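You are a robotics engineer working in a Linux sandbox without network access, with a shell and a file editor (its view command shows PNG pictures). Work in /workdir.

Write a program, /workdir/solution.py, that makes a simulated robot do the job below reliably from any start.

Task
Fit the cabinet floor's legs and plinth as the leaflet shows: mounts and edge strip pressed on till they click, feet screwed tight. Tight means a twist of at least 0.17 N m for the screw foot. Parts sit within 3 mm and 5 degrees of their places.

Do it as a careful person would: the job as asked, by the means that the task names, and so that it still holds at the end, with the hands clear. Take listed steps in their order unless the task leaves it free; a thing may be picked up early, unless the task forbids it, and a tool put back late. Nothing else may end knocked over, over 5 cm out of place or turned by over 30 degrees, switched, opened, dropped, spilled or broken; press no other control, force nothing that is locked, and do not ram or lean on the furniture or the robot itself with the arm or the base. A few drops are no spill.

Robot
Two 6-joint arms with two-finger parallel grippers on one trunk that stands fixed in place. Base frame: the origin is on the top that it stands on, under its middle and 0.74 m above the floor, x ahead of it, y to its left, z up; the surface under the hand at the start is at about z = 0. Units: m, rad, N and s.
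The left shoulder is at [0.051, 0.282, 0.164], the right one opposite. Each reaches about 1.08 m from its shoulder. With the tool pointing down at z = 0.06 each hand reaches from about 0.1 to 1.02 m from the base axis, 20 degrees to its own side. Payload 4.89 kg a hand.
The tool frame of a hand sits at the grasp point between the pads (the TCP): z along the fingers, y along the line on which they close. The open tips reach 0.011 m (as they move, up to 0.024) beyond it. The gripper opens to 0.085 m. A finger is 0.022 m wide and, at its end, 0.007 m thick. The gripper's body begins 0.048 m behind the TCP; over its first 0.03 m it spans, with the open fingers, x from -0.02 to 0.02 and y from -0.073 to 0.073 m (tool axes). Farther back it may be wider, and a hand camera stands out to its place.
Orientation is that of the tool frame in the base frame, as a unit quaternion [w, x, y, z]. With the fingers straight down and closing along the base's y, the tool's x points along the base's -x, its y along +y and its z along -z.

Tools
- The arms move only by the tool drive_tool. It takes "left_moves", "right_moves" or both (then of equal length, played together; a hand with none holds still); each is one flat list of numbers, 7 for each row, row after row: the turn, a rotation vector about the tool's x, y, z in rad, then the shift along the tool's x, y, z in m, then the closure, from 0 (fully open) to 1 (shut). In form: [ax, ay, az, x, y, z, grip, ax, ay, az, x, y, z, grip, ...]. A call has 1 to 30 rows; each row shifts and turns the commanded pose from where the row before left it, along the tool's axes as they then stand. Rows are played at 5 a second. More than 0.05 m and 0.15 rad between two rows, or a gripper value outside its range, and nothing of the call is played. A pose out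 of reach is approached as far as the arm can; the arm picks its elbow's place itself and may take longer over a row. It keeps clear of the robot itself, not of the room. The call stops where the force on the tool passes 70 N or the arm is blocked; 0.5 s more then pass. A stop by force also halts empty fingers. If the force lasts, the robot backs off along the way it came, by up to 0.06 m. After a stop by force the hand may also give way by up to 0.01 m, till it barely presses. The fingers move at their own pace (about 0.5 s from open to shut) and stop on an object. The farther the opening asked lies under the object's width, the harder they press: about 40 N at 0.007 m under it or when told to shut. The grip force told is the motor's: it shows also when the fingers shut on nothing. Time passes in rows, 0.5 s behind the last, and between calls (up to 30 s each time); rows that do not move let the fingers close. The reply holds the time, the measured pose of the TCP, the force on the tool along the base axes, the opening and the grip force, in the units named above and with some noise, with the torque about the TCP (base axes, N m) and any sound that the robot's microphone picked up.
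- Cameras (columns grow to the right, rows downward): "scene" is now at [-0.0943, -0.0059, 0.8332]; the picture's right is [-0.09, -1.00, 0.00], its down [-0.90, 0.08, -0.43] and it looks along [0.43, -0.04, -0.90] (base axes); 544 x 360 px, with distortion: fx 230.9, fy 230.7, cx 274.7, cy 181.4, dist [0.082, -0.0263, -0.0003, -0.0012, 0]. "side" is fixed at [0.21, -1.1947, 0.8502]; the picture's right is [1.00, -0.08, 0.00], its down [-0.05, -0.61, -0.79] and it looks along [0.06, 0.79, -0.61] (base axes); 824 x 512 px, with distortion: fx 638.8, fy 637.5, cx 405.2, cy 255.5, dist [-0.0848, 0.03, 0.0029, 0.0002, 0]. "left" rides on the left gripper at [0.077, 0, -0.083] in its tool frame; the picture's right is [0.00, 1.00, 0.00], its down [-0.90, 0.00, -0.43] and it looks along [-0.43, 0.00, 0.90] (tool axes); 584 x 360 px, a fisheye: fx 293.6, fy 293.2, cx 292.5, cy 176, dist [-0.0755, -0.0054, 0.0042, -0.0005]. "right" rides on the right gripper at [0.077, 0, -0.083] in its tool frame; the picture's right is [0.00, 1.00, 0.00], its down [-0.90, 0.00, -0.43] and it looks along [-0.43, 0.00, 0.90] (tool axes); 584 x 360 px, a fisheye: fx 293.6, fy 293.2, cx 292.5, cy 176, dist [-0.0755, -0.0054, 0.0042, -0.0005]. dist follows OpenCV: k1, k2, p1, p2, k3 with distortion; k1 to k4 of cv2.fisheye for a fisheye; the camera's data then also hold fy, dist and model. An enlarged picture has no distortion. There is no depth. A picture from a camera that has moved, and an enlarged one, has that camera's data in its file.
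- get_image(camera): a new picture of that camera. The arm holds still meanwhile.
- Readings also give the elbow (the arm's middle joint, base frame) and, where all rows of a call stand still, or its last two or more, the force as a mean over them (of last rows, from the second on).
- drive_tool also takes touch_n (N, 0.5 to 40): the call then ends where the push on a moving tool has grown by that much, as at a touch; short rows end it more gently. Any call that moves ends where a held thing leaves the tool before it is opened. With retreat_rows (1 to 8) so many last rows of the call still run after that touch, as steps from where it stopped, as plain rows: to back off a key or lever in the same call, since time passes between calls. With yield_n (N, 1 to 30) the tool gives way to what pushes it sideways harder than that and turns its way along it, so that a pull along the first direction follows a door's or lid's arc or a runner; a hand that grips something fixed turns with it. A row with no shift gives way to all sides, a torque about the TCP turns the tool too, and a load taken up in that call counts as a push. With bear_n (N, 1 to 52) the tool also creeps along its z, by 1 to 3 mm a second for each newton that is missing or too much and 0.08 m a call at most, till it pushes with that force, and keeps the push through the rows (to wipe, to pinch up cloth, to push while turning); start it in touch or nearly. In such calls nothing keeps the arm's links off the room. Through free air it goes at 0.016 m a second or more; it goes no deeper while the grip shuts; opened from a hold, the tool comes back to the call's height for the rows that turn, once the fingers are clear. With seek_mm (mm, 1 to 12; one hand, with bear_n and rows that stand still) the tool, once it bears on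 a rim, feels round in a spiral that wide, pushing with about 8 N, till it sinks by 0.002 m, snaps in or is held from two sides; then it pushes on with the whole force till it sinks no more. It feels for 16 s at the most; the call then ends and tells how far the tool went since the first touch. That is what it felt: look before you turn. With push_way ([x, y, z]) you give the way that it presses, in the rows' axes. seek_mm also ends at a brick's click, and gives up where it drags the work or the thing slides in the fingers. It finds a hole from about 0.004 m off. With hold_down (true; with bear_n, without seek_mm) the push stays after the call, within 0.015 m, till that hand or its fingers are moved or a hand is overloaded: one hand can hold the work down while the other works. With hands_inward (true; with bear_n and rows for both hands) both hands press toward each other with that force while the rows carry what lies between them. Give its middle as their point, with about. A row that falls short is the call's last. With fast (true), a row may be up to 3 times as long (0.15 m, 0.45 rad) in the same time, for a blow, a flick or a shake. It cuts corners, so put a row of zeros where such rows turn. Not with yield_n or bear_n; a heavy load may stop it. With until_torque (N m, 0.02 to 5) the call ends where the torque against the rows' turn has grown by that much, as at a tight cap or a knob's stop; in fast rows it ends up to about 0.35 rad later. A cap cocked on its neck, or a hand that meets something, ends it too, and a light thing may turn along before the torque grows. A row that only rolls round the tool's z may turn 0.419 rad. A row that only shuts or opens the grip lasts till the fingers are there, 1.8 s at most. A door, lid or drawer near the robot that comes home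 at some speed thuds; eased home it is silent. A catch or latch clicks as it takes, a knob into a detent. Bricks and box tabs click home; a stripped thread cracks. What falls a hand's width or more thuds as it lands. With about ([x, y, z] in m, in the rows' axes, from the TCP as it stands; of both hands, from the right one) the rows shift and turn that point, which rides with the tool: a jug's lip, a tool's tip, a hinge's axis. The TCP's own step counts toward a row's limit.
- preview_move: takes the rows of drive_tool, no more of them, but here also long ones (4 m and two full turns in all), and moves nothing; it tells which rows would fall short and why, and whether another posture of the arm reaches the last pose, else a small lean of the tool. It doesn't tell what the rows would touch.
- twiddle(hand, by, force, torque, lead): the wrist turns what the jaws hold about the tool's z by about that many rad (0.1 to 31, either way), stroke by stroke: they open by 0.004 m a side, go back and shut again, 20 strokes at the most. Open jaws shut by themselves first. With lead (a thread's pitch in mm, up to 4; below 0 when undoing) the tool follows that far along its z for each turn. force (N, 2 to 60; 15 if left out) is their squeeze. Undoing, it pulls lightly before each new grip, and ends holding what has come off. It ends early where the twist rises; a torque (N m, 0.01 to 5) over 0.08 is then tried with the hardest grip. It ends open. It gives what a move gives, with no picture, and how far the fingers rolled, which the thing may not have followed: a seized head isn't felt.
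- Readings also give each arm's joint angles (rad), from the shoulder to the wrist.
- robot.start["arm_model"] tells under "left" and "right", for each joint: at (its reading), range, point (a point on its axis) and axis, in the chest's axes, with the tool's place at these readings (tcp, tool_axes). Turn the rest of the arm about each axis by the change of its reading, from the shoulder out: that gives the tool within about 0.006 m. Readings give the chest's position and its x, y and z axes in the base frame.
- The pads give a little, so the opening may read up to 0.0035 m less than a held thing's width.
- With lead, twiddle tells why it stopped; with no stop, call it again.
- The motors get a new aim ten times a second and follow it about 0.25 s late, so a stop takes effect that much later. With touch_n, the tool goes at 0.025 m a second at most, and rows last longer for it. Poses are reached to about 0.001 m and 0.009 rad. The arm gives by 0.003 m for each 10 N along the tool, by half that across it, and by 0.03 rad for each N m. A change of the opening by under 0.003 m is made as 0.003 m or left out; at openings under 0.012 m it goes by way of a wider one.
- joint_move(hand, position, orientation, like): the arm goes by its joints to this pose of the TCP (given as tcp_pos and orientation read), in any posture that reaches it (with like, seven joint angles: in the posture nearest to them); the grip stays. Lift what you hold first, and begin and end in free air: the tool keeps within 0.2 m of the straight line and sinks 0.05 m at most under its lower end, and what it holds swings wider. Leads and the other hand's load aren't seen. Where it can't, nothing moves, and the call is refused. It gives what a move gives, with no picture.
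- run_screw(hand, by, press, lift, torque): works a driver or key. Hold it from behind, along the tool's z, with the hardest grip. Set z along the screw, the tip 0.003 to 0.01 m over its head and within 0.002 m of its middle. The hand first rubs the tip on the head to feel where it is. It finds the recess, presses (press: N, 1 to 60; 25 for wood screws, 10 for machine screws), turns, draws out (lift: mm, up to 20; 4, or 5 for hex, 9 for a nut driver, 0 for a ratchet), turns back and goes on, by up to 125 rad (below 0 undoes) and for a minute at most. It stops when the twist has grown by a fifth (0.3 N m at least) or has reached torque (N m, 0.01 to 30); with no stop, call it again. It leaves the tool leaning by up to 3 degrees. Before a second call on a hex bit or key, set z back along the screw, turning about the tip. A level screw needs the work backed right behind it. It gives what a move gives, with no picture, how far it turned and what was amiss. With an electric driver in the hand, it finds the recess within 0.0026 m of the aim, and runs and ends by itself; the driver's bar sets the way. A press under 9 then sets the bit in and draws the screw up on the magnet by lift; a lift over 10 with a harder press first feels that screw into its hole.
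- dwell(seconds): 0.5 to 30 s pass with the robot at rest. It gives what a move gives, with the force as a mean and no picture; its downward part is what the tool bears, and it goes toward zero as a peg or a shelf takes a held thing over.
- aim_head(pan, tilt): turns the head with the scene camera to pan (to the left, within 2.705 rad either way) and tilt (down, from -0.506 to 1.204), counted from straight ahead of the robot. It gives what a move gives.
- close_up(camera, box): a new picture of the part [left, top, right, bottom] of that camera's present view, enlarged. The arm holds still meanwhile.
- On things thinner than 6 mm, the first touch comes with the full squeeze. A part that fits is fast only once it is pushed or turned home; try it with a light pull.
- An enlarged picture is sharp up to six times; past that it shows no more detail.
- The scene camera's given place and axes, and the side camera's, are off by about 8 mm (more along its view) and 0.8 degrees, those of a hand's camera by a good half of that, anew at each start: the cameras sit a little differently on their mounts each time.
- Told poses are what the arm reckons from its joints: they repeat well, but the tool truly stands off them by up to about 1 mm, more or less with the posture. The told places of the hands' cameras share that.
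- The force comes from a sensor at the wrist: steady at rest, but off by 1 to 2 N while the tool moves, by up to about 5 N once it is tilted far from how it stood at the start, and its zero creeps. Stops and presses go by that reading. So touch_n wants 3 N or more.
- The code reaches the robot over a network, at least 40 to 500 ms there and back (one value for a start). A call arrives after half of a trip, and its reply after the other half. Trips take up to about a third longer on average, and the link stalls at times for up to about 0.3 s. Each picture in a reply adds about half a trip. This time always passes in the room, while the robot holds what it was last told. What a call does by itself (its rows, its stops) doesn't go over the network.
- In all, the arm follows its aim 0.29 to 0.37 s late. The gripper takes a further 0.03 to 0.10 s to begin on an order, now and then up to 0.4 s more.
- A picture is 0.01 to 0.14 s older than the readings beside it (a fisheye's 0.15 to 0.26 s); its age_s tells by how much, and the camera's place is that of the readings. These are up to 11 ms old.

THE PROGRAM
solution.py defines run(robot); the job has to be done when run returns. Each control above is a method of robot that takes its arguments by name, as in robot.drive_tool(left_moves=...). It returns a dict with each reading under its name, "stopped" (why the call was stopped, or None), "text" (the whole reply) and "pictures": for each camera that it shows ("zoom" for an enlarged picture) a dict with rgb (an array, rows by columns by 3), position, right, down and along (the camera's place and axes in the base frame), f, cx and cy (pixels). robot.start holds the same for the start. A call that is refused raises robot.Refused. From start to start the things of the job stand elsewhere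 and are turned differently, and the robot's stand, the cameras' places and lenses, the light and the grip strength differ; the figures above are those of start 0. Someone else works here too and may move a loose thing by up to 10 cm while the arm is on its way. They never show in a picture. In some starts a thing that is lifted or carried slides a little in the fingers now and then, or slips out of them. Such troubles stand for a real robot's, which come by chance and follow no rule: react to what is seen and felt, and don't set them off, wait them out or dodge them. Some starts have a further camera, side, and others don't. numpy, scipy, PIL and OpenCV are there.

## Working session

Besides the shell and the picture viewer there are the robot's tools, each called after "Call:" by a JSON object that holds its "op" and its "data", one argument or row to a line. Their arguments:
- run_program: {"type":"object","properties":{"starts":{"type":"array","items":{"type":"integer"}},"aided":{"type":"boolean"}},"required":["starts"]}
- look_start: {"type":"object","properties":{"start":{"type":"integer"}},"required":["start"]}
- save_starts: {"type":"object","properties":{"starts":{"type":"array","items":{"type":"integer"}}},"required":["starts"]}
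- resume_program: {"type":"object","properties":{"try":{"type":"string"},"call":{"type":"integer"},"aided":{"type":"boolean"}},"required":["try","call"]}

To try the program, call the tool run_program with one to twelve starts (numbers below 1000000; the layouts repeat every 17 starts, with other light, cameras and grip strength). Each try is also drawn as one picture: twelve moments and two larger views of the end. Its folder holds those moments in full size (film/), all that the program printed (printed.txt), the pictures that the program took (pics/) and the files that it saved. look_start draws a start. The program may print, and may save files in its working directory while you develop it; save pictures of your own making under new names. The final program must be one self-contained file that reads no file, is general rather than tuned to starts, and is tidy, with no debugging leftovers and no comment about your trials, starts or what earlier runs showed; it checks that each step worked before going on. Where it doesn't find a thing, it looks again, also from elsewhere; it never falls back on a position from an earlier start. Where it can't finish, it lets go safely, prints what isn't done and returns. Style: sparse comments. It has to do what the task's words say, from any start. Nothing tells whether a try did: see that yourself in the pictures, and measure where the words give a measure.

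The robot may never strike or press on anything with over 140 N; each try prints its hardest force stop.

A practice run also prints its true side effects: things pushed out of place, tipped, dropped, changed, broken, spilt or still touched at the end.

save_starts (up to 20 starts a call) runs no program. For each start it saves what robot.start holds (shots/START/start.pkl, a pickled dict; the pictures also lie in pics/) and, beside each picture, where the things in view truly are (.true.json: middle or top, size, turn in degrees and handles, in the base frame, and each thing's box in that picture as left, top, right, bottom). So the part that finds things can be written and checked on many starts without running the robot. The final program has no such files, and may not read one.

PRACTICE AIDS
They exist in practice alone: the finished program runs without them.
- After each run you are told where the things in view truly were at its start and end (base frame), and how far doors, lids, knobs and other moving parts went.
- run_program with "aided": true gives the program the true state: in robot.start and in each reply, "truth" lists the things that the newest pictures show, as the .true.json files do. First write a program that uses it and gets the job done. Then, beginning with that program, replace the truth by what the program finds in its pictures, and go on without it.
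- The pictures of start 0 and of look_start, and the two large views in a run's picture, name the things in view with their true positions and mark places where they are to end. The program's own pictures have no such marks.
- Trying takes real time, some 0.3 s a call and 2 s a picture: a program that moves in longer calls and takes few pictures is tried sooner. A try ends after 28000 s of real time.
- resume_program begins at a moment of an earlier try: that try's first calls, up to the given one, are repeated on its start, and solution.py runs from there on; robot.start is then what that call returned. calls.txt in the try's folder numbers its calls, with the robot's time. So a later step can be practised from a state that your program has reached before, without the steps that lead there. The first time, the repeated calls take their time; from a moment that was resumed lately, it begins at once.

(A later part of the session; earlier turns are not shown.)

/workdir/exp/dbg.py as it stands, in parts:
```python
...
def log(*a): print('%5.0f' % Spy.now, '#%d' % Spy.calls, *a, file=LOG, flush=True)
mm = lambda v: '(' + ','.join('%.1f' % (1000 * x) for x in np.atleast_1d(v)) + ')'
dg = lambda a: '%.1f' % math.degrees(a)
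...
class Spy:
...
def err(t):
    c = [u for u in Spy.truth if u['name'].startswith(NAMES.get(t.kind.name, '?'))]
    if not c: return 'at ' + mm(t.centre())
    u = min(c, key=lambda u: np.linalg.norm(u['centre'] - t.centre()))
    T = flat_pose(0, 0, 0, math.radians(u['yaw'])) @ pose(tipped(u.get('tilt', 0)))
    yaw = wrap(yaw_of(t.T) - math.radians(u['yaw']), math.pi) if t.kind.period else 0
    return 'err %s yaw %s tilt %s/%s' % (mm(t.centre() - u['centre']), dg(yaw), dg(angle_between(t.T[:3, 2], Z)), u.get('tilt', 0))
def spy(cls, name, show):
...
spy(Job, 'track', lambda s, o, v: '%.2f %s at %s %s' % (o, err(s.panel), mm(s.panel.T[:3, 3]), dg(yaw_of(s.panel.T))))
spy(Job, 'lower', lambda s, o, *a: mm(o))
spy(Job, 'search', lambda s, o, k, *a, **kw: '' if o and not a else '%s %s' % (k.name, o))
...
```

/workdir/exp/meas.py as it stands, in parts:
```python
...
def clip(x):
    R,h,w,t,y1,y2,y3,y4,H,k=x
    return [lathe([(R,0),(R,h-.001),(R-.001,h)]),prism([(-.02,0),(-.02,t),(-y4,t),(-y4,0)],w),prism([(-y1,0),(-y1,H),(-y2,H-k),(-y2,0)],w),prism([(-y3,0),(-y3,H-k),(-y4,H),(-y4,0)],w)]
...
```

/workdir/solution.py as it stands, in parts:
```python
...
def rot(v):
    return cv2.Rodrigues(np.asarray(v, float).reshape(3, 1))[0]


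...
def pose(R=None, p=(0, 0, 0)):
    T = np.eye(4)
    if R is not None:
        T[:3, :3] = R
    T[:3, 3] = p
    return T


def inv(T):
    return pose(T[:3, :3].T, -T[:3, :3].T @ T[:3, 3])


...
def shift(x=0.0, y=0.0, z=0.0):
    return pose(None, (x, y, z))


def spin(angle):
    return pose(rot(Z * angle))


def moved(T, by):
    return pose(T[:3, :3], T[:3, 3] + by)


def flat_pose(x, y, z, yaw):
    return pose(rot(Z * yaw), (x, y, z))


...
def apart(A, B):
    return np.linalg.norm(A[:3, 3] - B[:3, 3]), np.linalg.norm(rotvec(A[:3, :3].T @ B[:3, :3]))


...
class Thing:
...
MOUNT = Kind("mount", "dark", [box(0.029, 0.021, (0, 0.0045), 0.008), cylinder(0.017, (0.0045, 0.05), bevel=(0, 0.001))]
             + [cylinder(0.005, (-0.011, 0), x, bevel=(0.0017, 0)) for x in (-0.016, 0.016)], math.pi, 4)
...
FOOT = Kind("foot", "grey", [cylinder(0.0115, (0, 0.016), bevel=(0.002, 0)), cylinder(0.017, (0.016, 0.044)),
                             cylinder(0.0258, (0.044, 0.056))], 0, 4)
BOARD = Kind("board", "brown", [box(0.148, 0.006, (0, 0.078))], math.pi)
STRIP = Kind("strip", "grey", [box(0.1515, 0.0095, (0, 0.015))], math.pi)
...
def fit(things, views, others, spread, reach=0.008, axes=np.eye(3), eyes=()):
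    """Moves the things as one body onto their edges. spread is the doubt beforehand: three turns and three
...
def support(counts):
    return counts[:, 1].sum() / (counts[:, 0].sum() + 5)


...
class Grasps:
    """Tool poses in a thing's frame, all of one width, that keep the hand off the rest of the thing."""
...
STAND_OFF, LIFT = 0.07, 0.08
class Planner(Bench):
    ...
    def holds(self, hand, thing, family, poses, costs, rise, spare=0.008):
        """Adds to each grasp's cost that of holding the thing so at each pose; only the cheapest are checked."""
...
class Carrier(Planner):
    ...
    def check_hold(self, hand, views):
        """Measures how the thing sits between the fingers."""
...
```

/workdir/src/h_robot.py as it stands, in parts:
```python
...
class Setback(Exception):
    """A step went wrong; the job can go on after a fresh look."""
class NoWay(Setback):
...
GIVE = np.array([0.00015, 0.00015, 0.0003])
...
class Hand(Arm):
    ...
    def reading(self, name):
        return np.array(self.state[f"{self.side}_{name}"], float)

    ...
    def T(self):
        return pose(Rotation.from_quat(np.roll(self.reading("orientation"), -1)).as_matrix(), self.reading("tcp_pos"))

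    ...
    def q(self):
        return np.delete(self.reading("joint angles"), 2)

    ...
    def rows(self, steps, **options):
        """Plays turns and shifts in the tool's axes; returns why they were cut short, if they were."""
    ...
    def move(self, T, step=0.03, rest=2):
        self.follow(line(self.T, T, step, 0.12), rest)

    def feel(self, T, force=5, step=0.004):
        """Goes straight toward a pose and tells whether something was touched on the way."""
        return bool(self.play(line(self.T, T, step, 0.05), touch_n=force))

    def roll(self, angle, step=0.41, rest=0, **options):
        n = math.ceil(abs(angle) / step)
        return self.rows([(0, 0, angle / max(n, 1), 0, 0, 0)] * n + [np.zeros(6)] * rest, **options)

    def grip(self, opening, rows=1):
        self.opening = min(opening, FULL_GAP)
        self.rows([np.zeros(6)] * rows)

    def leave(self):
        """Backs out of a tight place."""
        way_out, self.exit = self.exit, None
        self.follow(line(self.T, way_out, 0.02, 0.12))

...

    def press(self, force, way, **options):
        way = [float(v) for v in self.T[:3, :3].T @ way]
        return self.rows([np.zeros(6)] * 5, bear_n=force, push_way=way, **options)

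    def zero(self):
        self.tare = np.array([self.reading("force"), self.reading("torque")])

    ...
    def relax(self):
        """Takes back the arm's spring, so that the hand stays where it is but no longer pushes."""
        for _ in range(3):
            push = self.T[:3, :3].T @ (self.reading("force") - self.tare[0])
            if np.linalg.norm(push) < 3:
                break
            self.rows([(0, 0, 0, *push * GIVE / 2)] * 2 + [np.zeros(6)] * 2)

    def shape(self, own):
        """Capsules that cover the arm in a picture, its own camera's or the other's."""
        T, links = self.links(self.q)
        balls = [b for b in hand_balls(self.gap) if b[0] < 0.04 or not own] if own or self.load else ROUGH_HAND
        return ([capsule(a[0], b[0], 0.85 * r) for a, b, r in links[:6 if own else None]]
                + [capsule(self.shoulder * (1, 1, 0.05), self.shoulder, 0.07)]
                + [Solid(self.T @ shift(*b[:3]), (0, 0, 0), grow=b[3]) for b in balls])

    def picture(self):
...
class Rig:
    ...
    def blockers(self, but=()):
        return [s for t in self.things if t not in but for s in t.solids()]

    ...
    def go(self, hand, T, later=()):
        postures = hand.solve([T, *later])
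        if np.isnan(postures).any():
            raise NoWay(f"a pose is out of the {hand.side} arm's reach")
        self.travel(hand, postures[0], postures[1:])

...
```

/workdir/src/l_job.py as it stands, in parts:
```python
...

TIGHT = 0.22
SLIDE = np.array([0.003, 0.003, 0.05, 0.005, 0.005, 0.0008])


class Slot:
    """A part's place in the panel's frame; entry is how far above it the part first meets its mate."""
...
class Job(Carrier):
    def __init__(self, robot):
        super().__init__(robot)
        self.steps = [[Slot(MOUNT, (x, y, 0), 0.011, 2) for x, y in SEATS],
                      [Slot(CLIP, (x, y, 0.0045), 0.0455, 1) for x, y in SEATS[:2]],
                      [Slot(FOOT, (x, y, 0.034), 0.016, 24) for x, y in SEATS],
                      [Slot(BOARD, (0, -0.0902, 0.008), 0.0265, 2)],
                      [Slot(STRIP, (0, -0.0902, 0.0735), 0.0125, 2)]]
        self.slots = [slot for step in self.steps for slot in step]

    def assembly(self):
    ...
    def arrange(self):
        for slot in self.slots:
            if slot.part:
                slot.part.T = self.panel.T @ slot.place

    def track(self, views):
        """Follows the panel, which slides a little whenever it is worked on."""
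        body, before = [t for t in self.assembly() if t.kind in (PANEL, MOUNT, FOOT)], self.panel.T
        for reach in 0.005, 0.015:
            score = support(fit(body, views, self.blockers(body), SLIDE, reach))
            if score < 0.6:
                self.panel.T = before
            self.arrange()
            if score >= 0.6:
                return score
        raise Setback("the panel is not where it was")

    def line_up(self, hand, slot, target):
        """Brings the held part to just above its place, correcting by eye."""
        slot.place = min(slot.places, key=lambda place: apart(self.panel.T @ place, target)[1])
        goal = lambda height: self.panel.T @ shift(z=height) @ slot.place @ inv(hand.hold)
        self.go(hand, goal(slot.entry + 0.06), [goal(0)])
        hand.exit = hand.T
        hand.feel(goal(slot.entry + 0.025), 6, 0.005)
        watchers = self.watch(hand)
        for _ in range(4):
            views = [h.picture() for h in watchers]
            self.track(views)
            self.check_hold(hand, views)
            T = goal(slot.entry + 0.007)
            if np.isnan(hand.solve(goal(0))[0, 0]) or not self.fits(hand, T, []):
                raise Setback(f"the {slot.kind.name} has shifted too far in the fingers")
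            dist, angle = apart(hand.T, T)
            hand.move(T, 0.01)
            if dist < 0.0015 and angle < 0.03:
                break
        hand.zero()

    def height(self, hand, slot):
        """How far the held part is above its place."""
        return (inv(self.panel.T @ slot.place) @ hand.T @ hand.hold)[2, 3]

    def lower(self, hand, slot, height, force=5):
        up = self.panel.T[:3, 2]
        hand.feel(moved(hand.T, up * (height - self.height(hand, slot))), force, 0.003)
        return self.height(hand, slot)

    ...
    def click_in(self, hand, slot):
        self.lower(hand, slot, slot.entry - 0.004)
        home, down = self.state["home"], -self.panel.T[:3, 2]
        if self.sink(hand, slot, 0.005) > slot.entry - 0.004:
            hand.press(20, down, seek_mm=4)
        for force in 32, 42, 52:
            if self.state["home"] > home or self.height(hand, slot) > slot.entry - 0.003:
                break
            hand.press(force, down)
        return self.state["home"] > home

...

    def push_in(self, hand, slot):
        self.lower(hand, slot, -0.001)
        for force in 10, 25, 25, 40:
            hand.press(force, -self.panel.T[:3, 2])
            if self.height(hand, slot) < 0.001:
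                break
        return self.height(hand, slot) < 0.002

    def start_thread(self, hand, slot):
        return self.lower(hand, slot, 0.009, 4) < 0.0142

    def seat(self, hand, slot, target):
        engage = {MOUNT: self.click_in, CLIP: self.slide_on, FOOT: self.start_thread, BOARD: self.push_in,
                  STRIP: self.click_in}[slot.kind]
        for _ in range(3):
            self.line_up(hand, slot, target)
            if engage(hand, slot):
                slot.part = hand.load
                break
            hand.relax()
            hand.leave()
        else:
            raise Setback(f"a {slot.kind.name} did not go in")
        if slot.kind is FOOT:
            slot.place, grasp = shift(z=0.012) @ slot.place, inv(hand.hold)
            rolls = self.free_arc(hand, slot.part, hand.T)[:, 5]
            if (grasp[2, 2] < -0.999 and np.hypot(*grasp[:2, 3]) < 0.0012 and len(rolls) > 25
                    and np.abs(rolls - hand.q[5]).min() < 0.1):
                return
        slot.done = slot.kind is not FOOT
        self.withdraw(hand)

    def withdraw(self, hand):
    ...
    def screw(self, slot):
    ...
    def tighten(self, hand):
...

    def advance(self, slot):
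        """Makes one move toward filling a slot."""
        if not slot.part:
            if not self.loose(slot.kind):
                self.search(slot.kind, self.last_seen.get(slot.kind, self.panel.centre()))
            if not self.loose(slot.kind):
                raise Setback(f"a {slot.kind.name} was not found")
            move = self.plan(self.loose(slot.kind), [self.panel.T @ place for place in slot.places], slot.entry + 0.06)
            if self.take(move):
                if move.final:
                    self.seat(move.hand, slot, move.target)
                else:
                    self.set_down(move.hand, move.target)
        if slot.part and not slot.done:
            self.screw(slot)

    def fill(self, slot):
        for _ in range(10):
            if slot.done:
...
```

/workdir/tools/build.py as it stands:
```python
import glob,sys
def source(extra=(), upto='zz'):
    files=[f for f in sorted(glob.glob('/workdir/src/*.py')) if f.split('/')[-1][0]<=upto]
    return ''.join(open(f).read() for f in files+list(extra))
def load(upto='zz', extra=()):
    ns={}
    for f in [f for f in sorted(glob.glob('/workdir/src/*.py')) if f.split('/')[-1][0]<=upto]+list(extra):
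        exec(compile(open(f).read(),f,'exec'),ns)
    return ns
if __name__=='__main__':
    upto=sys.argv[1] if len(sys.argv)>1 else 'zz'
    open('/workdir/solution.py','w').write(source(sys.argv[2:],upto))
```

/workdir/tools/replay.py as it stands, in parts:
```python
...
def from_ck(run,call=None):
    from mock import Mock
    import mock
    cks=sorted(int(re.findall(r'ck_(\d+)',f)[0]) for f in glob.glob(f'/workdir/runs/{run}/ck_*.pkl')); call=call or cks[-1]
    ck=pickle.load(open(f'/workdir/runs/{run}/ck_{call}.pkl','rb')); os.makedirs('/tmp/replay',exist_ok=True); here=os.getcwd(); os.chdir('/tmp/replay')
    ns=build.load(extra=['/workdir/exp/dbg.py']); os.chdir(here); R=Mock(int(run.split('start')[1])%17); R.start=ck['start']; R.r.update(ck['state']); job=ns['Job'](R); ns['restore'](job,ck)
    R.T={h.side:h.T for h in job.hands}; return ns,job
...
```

```bash
cd /workdir && python - <<'EOF'
import re
def sub(f, a, b, n=1):
    s = open(f).read(); assert s.count(a) >= 1, (f, a); open(f, 'w').write(s.replace(a, b, n))
sub('src/h_robot.py', '''    def press(self, force, way, **options):
        way = [float(v) for v in self.T[:3, :3].T @ way]
        return self.rows([np.zeros(6)] * 5, bear_n=force, push_way=way, **options)
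''', '''    def push(self):
        """The force on the tool, in its own axes."""
        return self.T[:3, :3].T @ (self.reading("force") - self.tare[0])

    def press(self, force, way, **options):
        """Bears along a way, first giving in to the side force that the arm's spring has built up."""
        way, push = self.T[:3, :3].T @ way, self.push()
        ease = (push - way * (push @ way)) * GIVE[0] * (not options)
        return self.rows([(0, 0, 0, *ease)] + [np.zeros(6)] * 4, bear_n=force, push_way=way.tolist(), **options)
''')
sub('src/h_robot.py', '''            push = self.T[:3, :3].T @ (self.reading("force") - self.tare[0])
            if np.linalg.norm(push) < 3:
                break
            self.rows([(0, 0, 0, *push * GIVE / 2)] * 2 + [np.zeros(6)] * 2)
''', '''            if np.linalg.norm(self.push()) < 3:
                break
            self.rows([(0, 0, 0, *self.push() * GIVE / 2)] * 2 + [np.zeros(6)] * 2)
''')
f = 'src/l_job.py'
sub(f, '''                      [Slot(BOARD, (0, -0.0902, 0.008), 0.0265, 2)],
                      [Slot(STRIP, (0, -0.0902, 0.0735), 0.0125, 2)]]
        self.slots = [slot for step in self.steps for slot in step]
''', '''                      [Slot(BOARD, PLINTH, 0.0265, 2)],
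                      [Slot(STRIP, PLINTH + STRIP_SEAT * Z, 0.0125, 2)]]
        self.slots = [slot for step in self.steps for slot in step]
''')
sub(f, '''TIGHT = 0.22
''', '''TIGHT = 0.22
PLINTH, STRIP_SEAT = np.array([0, -0.0902, 0.0083]), 0.0655
''')
sub(f, '''        raise Setback("the panel is not where it was")
''', '''        raise Setback("the panel is not where it was")

    def track_plinth(self, views):
        """Measures how the board stands in its clips, which can tip on the mounts; the strip's place follows it."""
        board, strip = self.slots[-2:]
        body, foot = [slot.part for slot in (board, strip) if slot.part], self.panel.T @ shift(*PLINTH)
        best = 0, board.place
        for lean in 0, 0.06, 0.12, -0.06:
            change = foot @ pose(rot(X * lean)) @ inv(foot)
            trial = [Thing(t.kind, change @ t.T) for t in body]
            counts = fit(trial, views, self.blockers(body), TIPPING, 0.004, self.panel.T[:3, :3])
            best = max(best, (support(counts), inv(self.panel.T) @ trial[0].T), key=lambda b: b[0])
            if best[0] > 0.8:
                break
        if best[0] > 0.5:
            change = best[1] @ inv(board.place)
            board.place, strip.place = best[1], change @ strip.place
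            strip.places = [board.place @ shift(z=STRIP_SEAT) @ spin(turn) for turn in (0, math.pi)]
            self.arrange()
        return best[0]
''')
sub(f, '''SLIDE = np.array([0.003, 0.003, 0.05, 0.005, 0.005, 0.0008])
''', '''SLIDE = np.array([0.003, 0.003, 0.05, 0.005, 0.005, 0.0008])
TIPPING = np.array([0.05, 0.003, 0.005, 0.003, 0.002, 0.0007])
''')
sub(f, '''            self.track(views)
            self.check_hold(hand, views)
''', '''            self.track(views)
            if slot.kind is STRIP:
                self.track_plinth(views)
                slot.place = min(slot.places, key=lambda place: apart(place, slot.place)[1])
            self.check_hold(hand, views)
''')
sub(f, '''    def push_in(self, hand, slot):
        self.lower(hand, slot, -0.001)
        for force in 10, 25, 25, 40:
            hand.press(force, -self.panel.T[:3, 2])
            if self.height(hand, slot) < 0.001:
                break
        return self.height(hand, slot) < 0.002
''', '''    def push_in(self, hand, slot):
        self.lower(hand, slot, -0.001)
        for force in 10, 20:
            if self.height(hand, slot) > 0.001:
                hand.press(force, -self.panel.T[:3, 2])
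        return self.height(hand, slot) < 0.002

    def straighten(self, hand):
        """Draws the upright plinth outward until the clips' rings bear on the mounts, so that it can't tip."""
        hand.relax()
        out, up = -self.panel.T[:3, 1], self.panel.T[:3, 2]
        now = inv(self.panel.T) @ hand.T @ hand.hold
        upright = self.panel.T @ flat_pose(0, PLINTH[1], now[2, 3], math.pi * (now[0, 0] < 0)) @ inv(hand.hold)
        hand.move(moved(upright, 0.002 * up), 0.001, 0)
        hand.move(moved(upright, 0.002 * up + 0.003 * out), 0.001)
        hand.move(moved(upright, 0.002 * up + 0.002 * out), 0.001)
        hand.feel(moved(upright, 0.002 * out), 3, 0.001)
''')
sub(f, '''        slot.done = slot.kind is not FOOT
        self.withdraw(hand)
''', '''        if slot.kind in (BOARD, STRIP):
            self.straighten(hand)
        slot.done = slot.kind is not FOOT
        self.withdraw(hand)
''')
sub(f, '''    def advance(self, slot):''', '''    def unsnapped(self):
        return sum(slot.done for slot in self.slots if slot.kind in (MOUNT, STRIP)) - self.state["home"]

    def press_home(self, slot):
        """Presses on a foot's head with the fingertips, in case that its mount has come up."""
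        foot, before = slot.part, self.state["home"]
        tips = Grasps(FOOT, 0.004, [((0, 0, 0.0595), a, lean, 0, lean / 20) for a in range(0, 180, 30) for lean in (0, 15, -15)])
        costs = [self.holds(hand, foot, tips, [foot.T], tips.cost, LIFT, 0)[0] for hand in self.hands]
        if not np.isfinite(costs).any():
            raise NoWay("there is no room to press on a foot")
        n, k = np.unravel_index(np.argmin(costs), np.shape(costs))
        hand, down = self.hands[n], -self.panel.T[:3, 2]
        hand.opening = 0
        self.go(hand, moved(foot.T @ tips.T[k], -0.04 * down), [foot.T @ tips.T[k]])
        self.track([hand.picture()])
        hand.exit = hand.T
        hand.move(moved(foot.T @ tips.T[k], -0.004 * down))
        hand.zero()
        if hand.feel(moved(hand.T, 0.014 * down), 4, 0.003):
            for force in 12, 24, 34, 44, 52:
                if self.state["home"] <= before:
                    hand.press(force, down)
            hand.relax()
        hand.leave()

    def secure(self, near):
        """Presses the feet, the nearest first, until every part that has popped has snapped home again."""
        feet = [slot for slot in self.steps[2] if slot.done]
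        for slot in sorted(feet, key=lambda slot: apart(slot.place, near.place)[0]):
            if self.unsnapped() > 0:
                self.press_home(slot)

    def advance(self, slot):''')
sub(f, '''        if slot.part and not slot.done:
            self.screw(slot)
''', '''        if slot.part and not slot.done:
            self.screw(slot)
        if slot.done:
            self.secure(slot)
''')
sub(f, '''            if self.state["home"] > home or self.height(hand, slot) > slot.entry - 0.003:
                break
            hand.press(force, down)
        return''', '''            if self.state["home"] > home or not -0.004 < self.height(hand, slot) < slot.entry - 0.003:
                break
            hand.press(force, down)
        hand.relax()
        return''')
sub(f, 'for force in 32, 42, 52:', 'for force in 22, 32, 42, 52:')
s = open('exp/dbg.py').read()
s = s.replace("spy(Job, 'lower',", """spy(Job, 'track_plinth', lambda s, o, v: '%.2f %s off %s lean %s' % (o, err(s.slots[-2].part), mm(s.slots[-2].place[:3, 3] - PLINTH), dg(-math.asin(s.slots[-2].place[1, 2]))))
spy(Job, 'press_home', lambda s, o, slot: 'home %d' % s.state['home'])
spy(Job, 'lower',""")
open('exp/dbg.py', 'w').write(s)
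EOF
cat > exp/e_pop.py <<'EOF'

def show(job, hand, tag):
    hand.picture()
    log(tag, ' '.join('%s(%d,%d,%d t%d)' % (t['name'].split()[1][:2], *[round(1000 * v) for v in t['centre']], t['tilt']) for t in Spy.truth if any(k in t['name'] for k in ('clip', 'board', 'panel', 'mount', 'strip'))), 'home', job.state['home'])
N = [0]
def start_thread(s, hand, slot):
    N[0] += 1
    if N[0] in (1, 3):
        s.lower(hand, slot, 0.0138, 4); hand.rows([np.zeros(6)] * 2); h = s.height(hand, slot)
        hand.grip(0.058, 3); log('dropped in from', mm(h), 'home', s.state['home']); hand.hold = hand.hold @ shift(x=0.002)
        return h < 0.0148
    if N[0] == 2:
        s.lower(hand, slot, 0.0145, 4); hand.press(15, -Z); log('pressed in', mm(s.height(hand, slot))); hand.relax()
        return s.height(hand, slot) < 0.0142
    return s.lower(hand, slot, 0.009, 4) < 0.0142
Job.start_thread = start_thread
def stroke(self, hand, slot, angle):
    fast = float(np.clip(17.0 - slot.turned, 0, max(angle, 0)))
    for part, step in (fast, 0.25), (angle - fast, 0.08):
        if part > 0.05:
            before = hand.q[5]
            opt = {1: dict(bear_n=4, yield_n=2), 2: dict(bear_n=12), 3: dict(bear_n=20), 4: dict(bear_n=4)}[min(N[0], 4)]
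            try: stopped = hand.roll(part, step, until_torque=0.16, **opt)
            except hand.robot.Refused as e:
                log('refused', e); stopped = hand.roll(part, step, until_torque=0.16, bear_n=8)
            slot.turned += hand.sign * (before - hand.q[5])
            if stopped and self.tighten(hand):
                return True
    hand.relax()
    return False
Job.stroke = stroke
_w = Job.withdraw
def withdraw(s, hand):
    _w(s, hand); show(s, hand, 'after')
Job.withdraw = withdraw
EOF
python tools/build.py zz exp/dbg.py exp/e_pop.py; echo /workdir/runs/021_start0/ck_343.pkl > exp/resume.txt; python -c "import ast;ast.parse(open('solution.py').read())"
```

```text
(no output)
```

Call:
{"op": "resume_program", "data": {
  "try": "021_start0",
  "call": 343,
  "aided": true
}}

```text
start 0: the program ran to its end; ended at 1747 s after 563 calls; force stops 1, the hardest at 70 N; side effects: none; picture: runs/023_start0/film.png
truly, at the start (base frame, m): cabinet floor panel middle [0.275, -0.049, 0.012], turned -8.0 degrees; plinth clip middle [0.429, 0.306, 0.015], turned -164.0 degrees; plinth clip middle [0.437, -0.383, 0.015], turned -164.0 degrees; plinth board middle [0.34, 0.16, 0.047], turned 0.0 degrees; leg mount middle [0.503, 0.247, 0.02], turned -124.0 degrees; screw foot middle [0.469, 0.4, 0.028], turned 24.0 degrees; leg mount middle [0.172, -0.38, 0.02], turned -93.0 degrees; screw foot middle [0.369, -0.521, 0.028], turned 119.0 degrees; leg mount middle [0.226, 0.416, 0.02], turned -164.0 degrees; screw foot middle [0.329, 0.388, 0.028], turned 80.0 degrees; leg mount middle [0.399, -0.238, 0.032], turned 7.0 degrees; screw foot middle [0.223, -0.479, 0.028], turned 49.0 degrees; plinth edge strip middle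 [0.272, -0.261, 0.008], turned -170.0 degrees; leaflet middle [0.638, -0.111, 0.133], turned -95.0 degrees; taped screw carton middle [0.71, -0.6, 0.03], turned -98.0 degrees
truly, at the end (base frame, m): cabinet floor panel middle [0.277, -0.053, 0.012], turned -7.0 degrees; plinth clip middle [0.373, -0.132, 0.042], turned -7.0 degrees; plinth clip middle [0.164, -0.107, 0.043], turned -7.0 degrees; plinth board middle [0.266, -0.148, 0.067], turned -7.0 degrees; leg mount middle [0.387, -0.015, 0.042], turned 173.0 degrees; screw foot middle [0.179, 0.012, 0.083], turned -46.0 degrees; leg mount middle [0.166, -0.092, 0.043], turned 173.0 degrees; screw foot middle [0.387, -0.015, 0.085], turned -149.0 degrees; leg mount middle [0.179, 0.012, 0.041], turned 173.0 degrees; screw foot middle [0.374, -0.118, 0.083], turned 47.0 degrees; leg mount middle [0.374, -0.118, 0.041], turned 173.0 degrees; screw foot middle [0.166, -0.094, 0.085], turned -138.0 degrees; plinth edge strip middle [0.265, -0.153, 0.101], turned -7.0 degrees
All parts are fitted.
```

```bash
cd /workdir; cat runs/023_start0/printed.txt; grep -E "HEARD|====|start_thread|dropped|pressed|refused|press_home|after|SETBACK" runs/023_start0/log.txt | sed -E "s/stopped in row ([0-9]+) \([a-z]+ hand\): (.{0,28}).*/STOP\1 \2/; s/ +/ /g; s/'//g; s/, /,/g; s/until_torque: 0.16//; s/ gap [0-9.]+ q5 [-0-9.]+//" | cut -c1-190 | head -75
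```

```text
All parts are fitted.
 0 #343 fill ======== mount True home 4 
 0 #343 fill ======== mount True home 4 
 0 #343 fill ======== mount True home 4 
 0 #343 fill ======== mount True home 4 
 0 #343 fill ======== clip True home 4 
 0 #343 fill ======== clip True home 4 
 685 #364 dropped in from (13.3) home 4
 776 #401 after fl(275,-53,12 t0) cl(371,-131,41 t0) cl(163,-107,41 t0) bo(340,160,47 t0) mo(385,-14,41 t0) mo(164,-93,41 t0) mo(176,11,41 t0) mo(373,-117,41 t0) ed(272,-261,7 t0) fl(275,-53
 776 #401 fill ======== foot True home 4 [2.7s]
 827 #429 r {bear_n: 15} 5 p (373.4,-117.2,123.9) F [-2.1,-1.6,14.0] T [0.0,0.14,0.0] HEARD pop 
 827 #429 pressed in (10.6)
 843 #435 r {} 1 p (372.8,-117.7,120.4) F [0.7,0.6,-0.2] T [-0.1,0.1,-0.01] HEARD snap 
 903 #460 after fl(275,-53,12 t0) cl(371,-131,41 t0) cl(163,-107,41 t0) bo(340,160,47 t0) mo(385,-14,41 t0) mo(164,-93,41 t0) mo(177,11,41 t0) mo(373,-118,41 t0) ed(272,-261,7 t0) fl(275,-53
 903 #460 fill ======== foot True home 4 [3.2s]
 958 #493 dropped in from (14.1) home 4
 974 #507 after fl(275,-53,12 t0) cl(371,-131,41 t0) cl(163,-107,41 t0) bo(340,160,47 t0) mo(385,-14,41 t0) mo(164,-93,41 t0) mo(177,11,41 t0) mo(373,-118,41 t0) ed(272,-261,7 t0) home 4
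 1040 #533 l {,bear_n: 20} 22 p (175.7,11.1,113.7) F [-3.4,2.3,19.9] T [0.26,0.08,0.06] HEARD pop 
 1048 #537 l {} 1 p (176.3,12.6,113.1) F [0.1,-0.2,-0.5] T [0.03,0.01,0.01] HEARD snap 
 1086 #560 after fl(275,-54,12 t0) cl(371,-132,41 t0) cl(163,-107,41 t0) bo(340,160,47 t0) mo(385,-15,41 t0) mo(164,-93,41 t0) mo(177,10,41 t0) mo(373,-118,41 t0) ed(272,-261,7 t0) home 4
 1086 #560 fill ======== foot True home 4 [2.8s]
 1133 #582 r {touch_n: 4} 5 p (161.9,-90.4,124.5) F [0.2,-0.9,0.6] T [0.08,0.03,-0.03] HEARD pop STOP5 the force on the tool change
 1137 #586 after fl(275,-54,12 t0) cl(371,-131,41 t0) cl(163,-107,42 t0) bo(340,160,47 t0) mo(385,-14,41 t0) mo(165,-93,42 t0) mo(177,11,41 t0) mo(373,-118,41 t0) ed(272,-261,7 t0) fl(275,-5
 1230 #629 after fl(275,-53,12 t0) cl(371,-132,41 t0) cl(163,-106,42 t0) bo(340,160,47 t0) mo(386,-15,41 t0) mo(165,-92,42 t0) mo(177,11,41 t0) mo(373,-118,41 t0) ed(272,-261,7 t0) home 3
 1256 #644 press_home home 3 
 1272 #653 r {bear_n: 34} 5 p (182.9,14.3,136.6) F [-3.8,-4.6,32.7] T [-0.17,-0.07,0.03] HEARD pop 
 1279 #657 r {} 4 p (182.8,13.3,136.6) F [2.9,2.2,3.7] T [-0.02,0.04,-0.01] HEARD snap 
 1284 #659 press_home home 3 
 1302 #669 r {} 4 p (364.8,-119.7,137.3) F [2.0,1.2,16.4] T [-0.01,0.2,0.01] HEARD pop 
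 1308 #672 press_home home 2 
 1327 #682 r {} 4 p (378.2,-18.8,137.2) F [3.1,0.5,17.9] T [0.04,0.24,0.03] HEARD pop 
 1332 #685 press_home home 1 
 1332 #685 fill ======== foot True home 1 [2.8s]
 1374 #709 after fl(276,-53,12 t0) cl(372,-133,43 t9) cl(163,-107,43 t9) bo(264,-149,67 t10) mo(386,-15,42 t0) mo(165,-93,43 t3) mo(178,12,41 t0) mo(373,-119,43 t3) ed(272,-261,7 t0) fl(276,
 1405 #727 press_home home 1 
 1430 #740 press_home home 1 
 1460 #758 press_home home 1 
 1484 #771 press_home home 1 
 1484 #771 fill ======== board True home 1 [2.3s]
 1604 #828 r {bear_n: 32} 5 p (266.9,-163.1,112.7) F [-5.6,-4.0,32.9] T [0.11,0.16,-0.02] HEARD snap 
 1641 #849 after fl(276,-53,12 t0) cl(372,-133,43 t9) cl(163,-107,43 t9) bo(265,-149,67 t10) mo(387,-15,42 t0) mo(165,-93,43 t3) mo(179,12,41 t0) mo(374,-119,43 t3) ed(264,-154,101 t10) home
 1652 #855 r {bear_n: 24} 5 p (367.5,-112.0,136.4) F [-3.1,1.8,24.0] T [0.17,0.17,0.0] HEARD snap 
 1658 #858 press_home home 3 
 1688 #876 press_home home 3 
 1716 #890 press_home home 3 
 1743 #905 press_home home 3 
 1743 #905 fill ======== strip True home 3 [5.2s]
```

```bash
cd /workdir && f() { sed -E "s/stopped in row ([0-9]+) \([a-z]+ hand\): (.{0,28}).*/STOP\1 \2/; s/ +/ /g; s/'//g; s/, /,/g; s/until_torque: 0.16//; s/ q5 [-0-9.]+//" | cut -c1-170; }; awk '{n=substr($2,2)+0} n>=630 && n<=672' runs/023_start0/log.txt | f; echo; awk '{n=substr($2,2)+0} n>=686 && n<=709' runs/023_start0/log.txt | f; echo;  awk '{n=substr($2,2)+0} n>=772 && n<=858' runs/023_start0/log.txt | f
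```

```text
 1234 #633 track 0.93 err (0.1,-1.0,-0.9) yaw -0.3 tilt 0.2/0 at (275.1,-54.0,20.1) -7.3 
 1238 #635 r {touch_n: 4} 5 p (169.9,-94.5,138.0) F [0.6,0.6,0.1] T [-0.11,0.17,0.05] gap 0.0 STOP3 the force on the tool change
 1240 #636 r {bear_n: 12} 5 p (170.4,-94.4,137.4) F [1.0,0.0,12.1] T [-0.14,0.16,0.07] gap 0.0 
 1243 #637 r {bear_n: 24} 5 p (169.9,-94.8,136.0) F [-3.2,-0.7,25.1] T [-0.35,0.19,0.1] gap 0.0 
 1245 #638 r {bear_n: 34} 5 p (169.8,-94.7,135.9) F [-3.7,-0.9,31.5] T [-0.41,0.14,0.12] gap 0.0 
 1247 #639 r {bear_n: 44} 5 p (169.9,-94.6,135.7) F [-6.7,-2.2,46.3] T [-0.43,0.19,0.12] gap 0.0 
 1249 #640 r {bear_n: 52} 5 p (168.8,-94.5,135.5) F [-7.3,-2.6,51.5] T [-0.43,0.11,0.11] gap 0.0 
 1256 #644 press_home home 3 
 1261 #648 track 0.88 err (0.5,-0.1,0.1) yaw 0.0 tilt 0.1/0 at (275.5,-53.1,21.1) -7.0 
 1265 #650 r {touch_n: 4} 5 p (182.9,13.9,136.9) F [-0.7,0.4,0.6] T [-0.09,-0.04,0.03] gap 0.0 STOP4 the force on the tool change
 1267 #651 r {bear_n: 12} 5 p (182.9,14.0,136.8) F [-2.6,-2.2,11.4] T [-0.14,-0.03,0.03] gap 0.0 
 1270 #652 r {bear_n: 24} 5 p (183.0,14.0,136.6) F [-5.3,-2.7,24.8] T [-0.11,-0.03,0.03] gap 0.0 
 1272 #653 r {bear_n: 34} 5 p (182.9,14.3,136.6) F [-3.8,-4.6,32.7] T [-0.17,-0.07,0.03] gap 0.0 HEARD pop 
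 1274 #654 r {bear_n: 44} 5 p (182.0,14.0,135.9) F [-6.1,-4.1,43.1] T [-0.19,-0.04,0.03] gap 0.0 
 1276 #655 r {bear_n: 52} 5 p (180.4,14.1,135.3) F [-9.4,-3.4,53.1] T [-0.13,0.03,0.02] gap 0.0 
 1279 #657 r {} 4 p (182.8,13.3,136.6) F [2.9,2.2,3.7] T [-0.02,0.04,-0.01] gap 0.0 HEARD snap 
 1284 #659 press_home home 3 
 1286 #661 track 0.87 err (-0.5,-0.4,-0.7) yaw 0.0 tilt 0.2/0 at (275.5,-53.4,20.3) -7.0 
 1290 #663 r {touch_n: 4} 5 p (367.5,-118.6,136.8) F [1.1,-0.4,1.7] T [-0.01,0.15,0.0] gap 0.0 STOP4 the force on the tool change
 1292 #664 r {bear_n: 12} 5 p (367.6,-118.5,136.6) F [-1.0,-2.9,12.8] T [-0.04,0.29,0.03] gap 0.0 
 1294 #665 r {bear_n: 24} 5 p (367.6,-118.5,136.6) F [-3.0,-4.4,22.9] T [-0.08,0.37,0.02] gap 0.0 
 1296 #666 r {bear_n: 34} 5 p (367.5,-118.7,136.5) F [-4.3,-2.6,35.3] T [-0.04,0.47,0.01] gap 0.0 
 1298 #667 r {bear_n: 44} 5 p (367.3,-118.8,136.4) F [-3.0,-1.8,43.7] T [0.03,0.45,0.04] gap 0.0 
 1300 #668 r {bear_n: 52} 5 p (367.2,-118.8,136.3) F [-1.9,-2.5,52.5] T [-0.07,0.44,0.03] gap 0.0 
 1302 #669 r {} 4 p (364.8,-119.7,137.3) F [2.0,1.2,16.4] T [-0.01,0.2,0.01] gap 0.0 HEARD pop 
 1308 #672 press_home home 2 

 1335 #687 inspect err (-0.2,0.5,-0.9) yaw 0.1 tilt 0.4/0 
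 1341 #689 r {touch_n: 6} 13 p (340.2,160.3,84.2) F [0.6,0.6,0.4] T [-0.11,0.08,0.01] gap 0.026 
 1344 #691 take True gap 12.0 
 1350 #693 r {touch_n: 6} 7 p (264.4,-143.4,157.4) F [0.5,-0.4,-1.7] T [0.03,0.07,-0.01] gap 0.012 
 1353 #694 watch from (-47.2,-296.4,-102.9) in tool 
 1353 #696 track 0.89 err (0.3,0.1,0.5) yaw -0.2 tilt 0.1/0 at (276.2,-52.8,21.5) -7.2 
 1353 #696 check_hold 0.78 err (0.1,0.4,-0.3) yaw -0.1 tilt 0.7/0 hold (-0.0,0.1,76.1) 
 1357 #699 track 0.88 err (0.0,-0.0,0.9) yaw -0.1 tilt 0.1/0 at (276.0,-53.0,21.9) -7.1 
 1357 #699 check_hold 0.81 err (-0.4,-0.5,-0.1) yaw -0.1 tilt 0.1/0 hold (-0.3,0.1,76.5) 
 1363 #701 r {touch_n: 5} 12 p (264.6,-141.2,107.1) F [0.5,-0.6,0.4] T [-0.06,0.22,0.03] gap 0.012 
 1363 #701 lower (0.4) 
 1363 #701 push_in True h (0.4) 
 1370 #705 r {touch_n: 3} 2 p (264.0,-144.3,107.4) F [0.0,0.5,-0.1] T [-0.04,0.29,0.01] gap 0.012 
 1374 #708 track 0.68 err (-0.3,0.3,0.3) yaw -0.1 tilt 0.1/0 at (275.7,-52.7,21.3) -7.1 
 1374 #709 after fl(276,-53,12 t0) cl(372,-133,43 t9) cl(163,-107,43 t9) bo(264,-149,67 t10) mo(386,-15,42 t0) mo(165,-93,43 t3) mo(178,12,41 t0) mo(373,-119,43 t3) ed(27

 1491 #773 inspect err (-0.4,0.4,0.4) yaw -0.4 tilt 0.3/0 
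 1497 #775 r {touch_n: 6} 13 p (272.7,-260.4,27.2) F [0.8,-0.2,0.7] T [0.02,0.14,0.01] gap 0.0329 
 1501 #777 take True gap 18.4 
 1510 #779 r {touch_n: 6} 7 p (263.9,-142.6,163.6) F [-0.3,0.7,-0.2] T [-0.12,-0.03,-0.02] gap 0.0184 
 1512 #780 watch from (-45.4,-295.4,-105.1) in tool 
 1512 #782 track 0.81 err (0.5,-0.4,1.3) yaw -0.2 tilt 0.4/0 at (276.5,-53.4,22.3) -7.2 
 1512 #782 track_plinth 0.79 err (3.6,7.9,2.5) yaw -0.1 tilt 0.2/9 off (2.3,2.2,-0.6) lean 0.5 
 1512 #782 check_hold 0.92 err (0.7,0.1,-0.4) yaw 0.2 tilt 0.6/1 hold (1.4,-0.1,27.2) 
 1516 #785 track 0.80 err (0.6,-0.5,1.0) yaw -0.1 tilt 0.5/0 at (276.6,-53.4,22.0) -7.1 
 1516 #785 track_plinth 0.78 err (2.2,3.3,2.3) yaw -0.1 tilt 8.5/9 off (1.2,3.1,-0.2) lean 8.9 
 1516 #785 check_hold 0.93 err (0.0,0.0,-0.4) yaw 0.1 tilt 0.5/0 hold (1.2,-0.3,27.6) 
 1520 #788 track 0.82 err (0.5,-0.6,1.0) yaw -0.2 tilt 0.6/0 at (276.5,-53.5,22.0) -7.2 
 1520 #788 track_plinth 0.79 err (1.8,4.5,1.9) yaw 0.0 tilt 7.4/9 off (0.7,3.5,-0.9) lean 8.0 
 1520 #788 check_hold 0.91 err (0.2,-0.3,-0.2) yaw -0.2 tilt 8.6/8 hold (1.2,-0.4,27.0) 
 1523 #791 track 0.82 err (0.6,-0.5,0.9) yaw -0.2 tilt 0.6/0 at (276.6,-53.4,21.9) -7.2 
 1523 #791 track_plinth 0.81 err (2.5,5.5,2.0) yaw 0.0 tilt 4.7/9 off (1.2,2.7,-0.9) lean 5.2 
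 1523 #791 check_hold 0.84 err (0.2,-0.5,-0.5) yaw -0.2 tilt 7.6/7 hold (1.0,-0.2,27.0) 
 1528 #793 r {touch_n: 5} 4 p (265.3,-146.5,133.4) F [-0.1,-0.7,0.5] T [0.01,0.05,0.0] gap 0.0184 STOP4 the force on the tool change
 1528 #793 lower (11.0) 
 1530 #794 r {bear_n: 10} 5 p (265.0,-147.2,131.9) F [1.1,-2.5,8.0] T [-0.03,0.19,0.02] gap 0.0184 
 1546 #795 r {bear_n: 20,seek_mm: 4} 5 p (265.3,-152.3,127.8) F [0.0,-1.2,4.2] T [-0.14,-0.52,-0.03] gap 0.0184 STOP5 it sank and bears again,or 
 1548 #796 r {bear_n: 22} 5 p (265.5,-152.8,126.4) F [-2.3,-3.8,20.2] T [-0.53,0.05,0.08] gap 0.0184 
 1550 #797 r {bear_n: 32} 5 p (265.5,-153.2,126.0) F [-1.2,-5.1,29.5] T [-0.65,0.04,0.07] gap 0.0184 
 1552 #798 r {bear_n: 42} 5 p (265.7,-154.2,125.4) F [-2.6,-6.8,40.0] T [-0.68,0.36,0.07] gap 0.0184 
 1554 #799 r {bear_n: 52} 5 p (265.7,-154.7,125.1) F [-3.2,-8.6,53.0] T [-0.76,0.71,0.17] gap 0.0184 
 1560 #802 click_in False h (5.2) 
 1566 #805 r {touch_n: 6} 7 p (265.3,-147.0,159.8) F [0.1,0.1,-0.1] T [-0.03,0.02,0.0] gap 0.0184 
 1568 #806 watch from (-48.6,-302.5,-77.8) in tool 
 1568 #808 track 0.83 err (0.8,-0.4,1.1) yaw -0.2 tilt 0.6/0 at (276.8,-53.3,22.1) -7.2 
 1568 #808 track_plinth 0.82 err (0.5,3.5,1.0) yaw -0.1 tilt 6.2/11 off (2.3,1.8,-2.0) lean 6.8 
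 1568 #808 check_hold 0.86 err (2.0,-0.1,-2.6) yaw -0.1 tilt 5.2/4 hold (3.0,-0.4,25.0) 
 1578 #816 track 0.81 err (0.8,-0.5,1.2) yaw -0.2 tilt 0.7/0 at (276.8,-53.4,22.2) -7.2 
 1578 #816 track_plinth 0.83 err (0.3,2.2,0.5) yaw -0.2 tilt 6.8/11 off (2.4,0.9,-2.8) lean 7.5 
 1578 #816 check_hold 0.74 err (1.1,-1.0,0.4) yaw -0.9 tilt 6.3/5 hold (2.4,-0.5,22.2) 
 1580 #819 track 0.81 err (0.8,-0.4,1.3) yaw -0.2 tilt 0.7/0 at (276.7,-53.3,22.3) -7.2 
 1580 #819 track_plinth 0.86 err (-0.1,-0.2,0.1) yaw -0.1 tilt 10.8/11 off (2.3,1.1,-2.9) lean 11.5 
 1580 #819 check_hold 0.86 err (0.0,-0.5,-0.7) yaw 0.5 tilt 6.7/6 hold (1.0,-0.3,23.0) 
 1583 #822 track 0.81 err (0.7,-0.5,1.2) yaw -0.3 tilt 0.7/0 at (276.7,-53.4,22.2) -7.3 
 1583 #822 track_plinth 0.89 err (-0.1,-0.1,-0.3) yaw -0.2 tilt 10.5/11 off (2.4,1.0,-3.2) lean 11.2 
 1583 #822 check_hold 0.90 err (-0.8,0.2,0.4) yaw 0.0 tilt 10.8/10 hold (1.1,-0.2,22.3) 
 1588 #824 r {touch_n: 5} 4 p (265.1,-157.2,127.7) F [0.6,-0.4,1.4] T [-0.06,-0.03,-0.03] gap 0.0184 STOP4 the force on the tool change
 1588 #824 lower (12.6) 
 1590 #825 r {bear_n: 10} 5 p (265.1,-157.9,126.1) F [-1.2,-2.3,8.8] T [-0.07,0.06,0.01] gap 0.0184 
 1600 #826 r {bear_n: 20,seek_mm: 4} 5 p (266.3,-162.3,115.1) F [-0.1,0.4,4.1] T [0.05,0.09,0.04] gap 0.0184 STOP5 it sank and bears again,or 
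 1602 #827 r {bear_n: 22} 5 p (266.8,-162.9,113.8) F [-4.7,-3.6,22.0] T [0.11,0.24,-0.01] gap 0.0184 
 1604 #828 r {bear_n: 32} 5 p (266.9,-163.1,112.7) F [-5.6,-4.0,32.9] T [0.11,0.16,-0.02] gap 0.0184 HEARD snap 
 1609 #831 click_in True h (0.2) 
 1626 #838 r {touch_n: 3} 3 p (263.5,-143.6,118.3) F [2.4,1.9,2.8] T [0.43,-0.01,-0.03] gap 0.0187 STOP3 the force on the tool change
 1638 #846 track 0.77 err (0.2,-0.1,0.5) yaw -0.1 tilt 0.3/0 at (276.1,-53.0,21.5) -7.1 
 1641 #849 after fl(276,-53,12 t0) cl(372,-133,43 t9) cl(163,-107,43 t9) bo(265,-149,67 t10) mo(387,-15,42 t0) mo(165,-93,43 t3) mo(179,12,41 t0) mo(374,-119,43 t3) ed(26
 1643 #851 track 0.78 err (-0.2,-0.0,-0.3) yaw -0.2 tilt 0.4/0 at (275.8,-53.0,20.7) -7.2 
 1648 #853 r {touch_n: 4} 5 p (367.6,-113.8,139.0) F [-0.2,0.5,3.5] T [0.06,0.04,-0.01] gap 0.0 STOP4 the force on the tool change
 1650 #854 r {bear_n: 12} 5 p (367.7,-113.0,137.8) F [-0.5,1.0,11.9] T [0.21,0.1,0.0] gap 0.0 
 1652 #855 r {bear_n: 24} 5 p (367.5,-112.0,136.4) F [-3.1,1.8,24.0] T [0.17,0.17,0.0] gap 0.0 HEARD snap 
 1658 #858 press_home home 3 
```

```bash
cd /workdir && f() { sed -E "s/stopped in row ([0-9]+) \([a-z]+ hand\): (.{0,28}).*/STOP\1 \2/; s/ +/ /g; s/'//g; s/, /,/g; s/until_torque: 0.16//" | cut -c1-150; }; awk '{n=substr($2,2)+0} n>=360 && n<=400' runs/023_start0/log.txt | f
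```

```text
 677 #360 track 0.96 err (-0.3,0.4,0.3) yaw -0.0 tilt 0.0/0 at (274.7,-53.6,21.3) -7.0 
 677 #360 check_hold 0.78 err (-0.3,-0.2,-0.4) yaw 0.0 tilt 0.4/0 hold (1.0,0.0,56.9) 
 681 #362 r {touch_n: 4} 4 p (385.1,-12.9,125.3) F [0.6,0.2,-0.5] T [-0.07,0.06,0.01] gap 0.0516 q5 -0.634 
 681 #362 lower (13.2) 
 685 #364 dropped in from (13.3) home 4
 692 #366 r {,bear_n: 4,yield_n: 2} 15 p (385.2,-13.4,105.1) F [1.4,-0.2,0.7] T [0.02,0.2,0.0] gap 0.058 q5 2.964 
 705 #370 r {,bear_n: 4,yield_n: 2} 24 p (385.3,-13.6,101.5) F [2.9,0.0,3.2] T [-0.03,0.08,0.02] gap 0.0512 q5 2.967 
 720 #375 r {,bear_n: 4,yield_n: 2} 24 p (385.1,-13.7,97.4) F [0.6,-0.4,2.9] T [0.02,0.05,0.04] gap 0.0508 q5 2.962 
 732 #380 r {,bear_n: 4,yield_n: 2} 7 p (384.7,-13.9,96.6) F [-0.8,-1.0,5.4] T [-0.06,0.08,0.03] gap 0.0508 q5 -1.424 
 739 #381 r {,bear_n: 4,yield_n: 2} 30 p (384.5,-13.8,95.2) F [-0.1,0.2,2.8] T [-0.06,0.07,0.02] gap 0.0508 q5 0.972 
 745 #382 r {,bear_n: 4,yield_n: 2} 25 p (385.1,-13.8,93.7) F [0.7,0.0,2.9] T [-0.12,0.15,0.02] gap 0.0508 q5 2.965 
 757 #387 r {,bear_n: 4,yield_n: 2} 30 p (385.2,-14.1,93.3) F [0.8,-0.5,0.6] T [0.03,0.13,-0.18] gap 0.0504 q5 -2.213 STOP11 the torque grew by the am
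 759 #388 r {bear_n: 12} 4 p (385.2,-14.1,93.3) F [-2.4,-2.2,12.8] T [-0.16,0.15,0.18] gap 0.0504 q5 -2.182 
 761 #389 r {bear_n: 12} 4 p (385.2,-14.1,93.3) F [-1.9,-2.5,12.7] T [-0.11,0.21,0.22] gap 0.0504 q5 -2.143 
 763 #390 r {bear_n: 12} 4 p (385.2,-14.1,93.3) F [-3.0,-2.2,11.9] T [-0.14,0.05,0.23] gap 0.0504 q5 -2.107 
 765 #391 r {bear_n: 12} 4 p (385.2,-14.1,93.3) F [-2.8,-2.2,13.0] T [-0.14,0.11,0.26] gap 0.0504 q5 -2.063 
 776 #400 track 0.90 err (-0.7,-0.3,-0.1) yaw 0.2 tilt 0.3/0 at (274.4,-53.3,20.9) -6.8 
```

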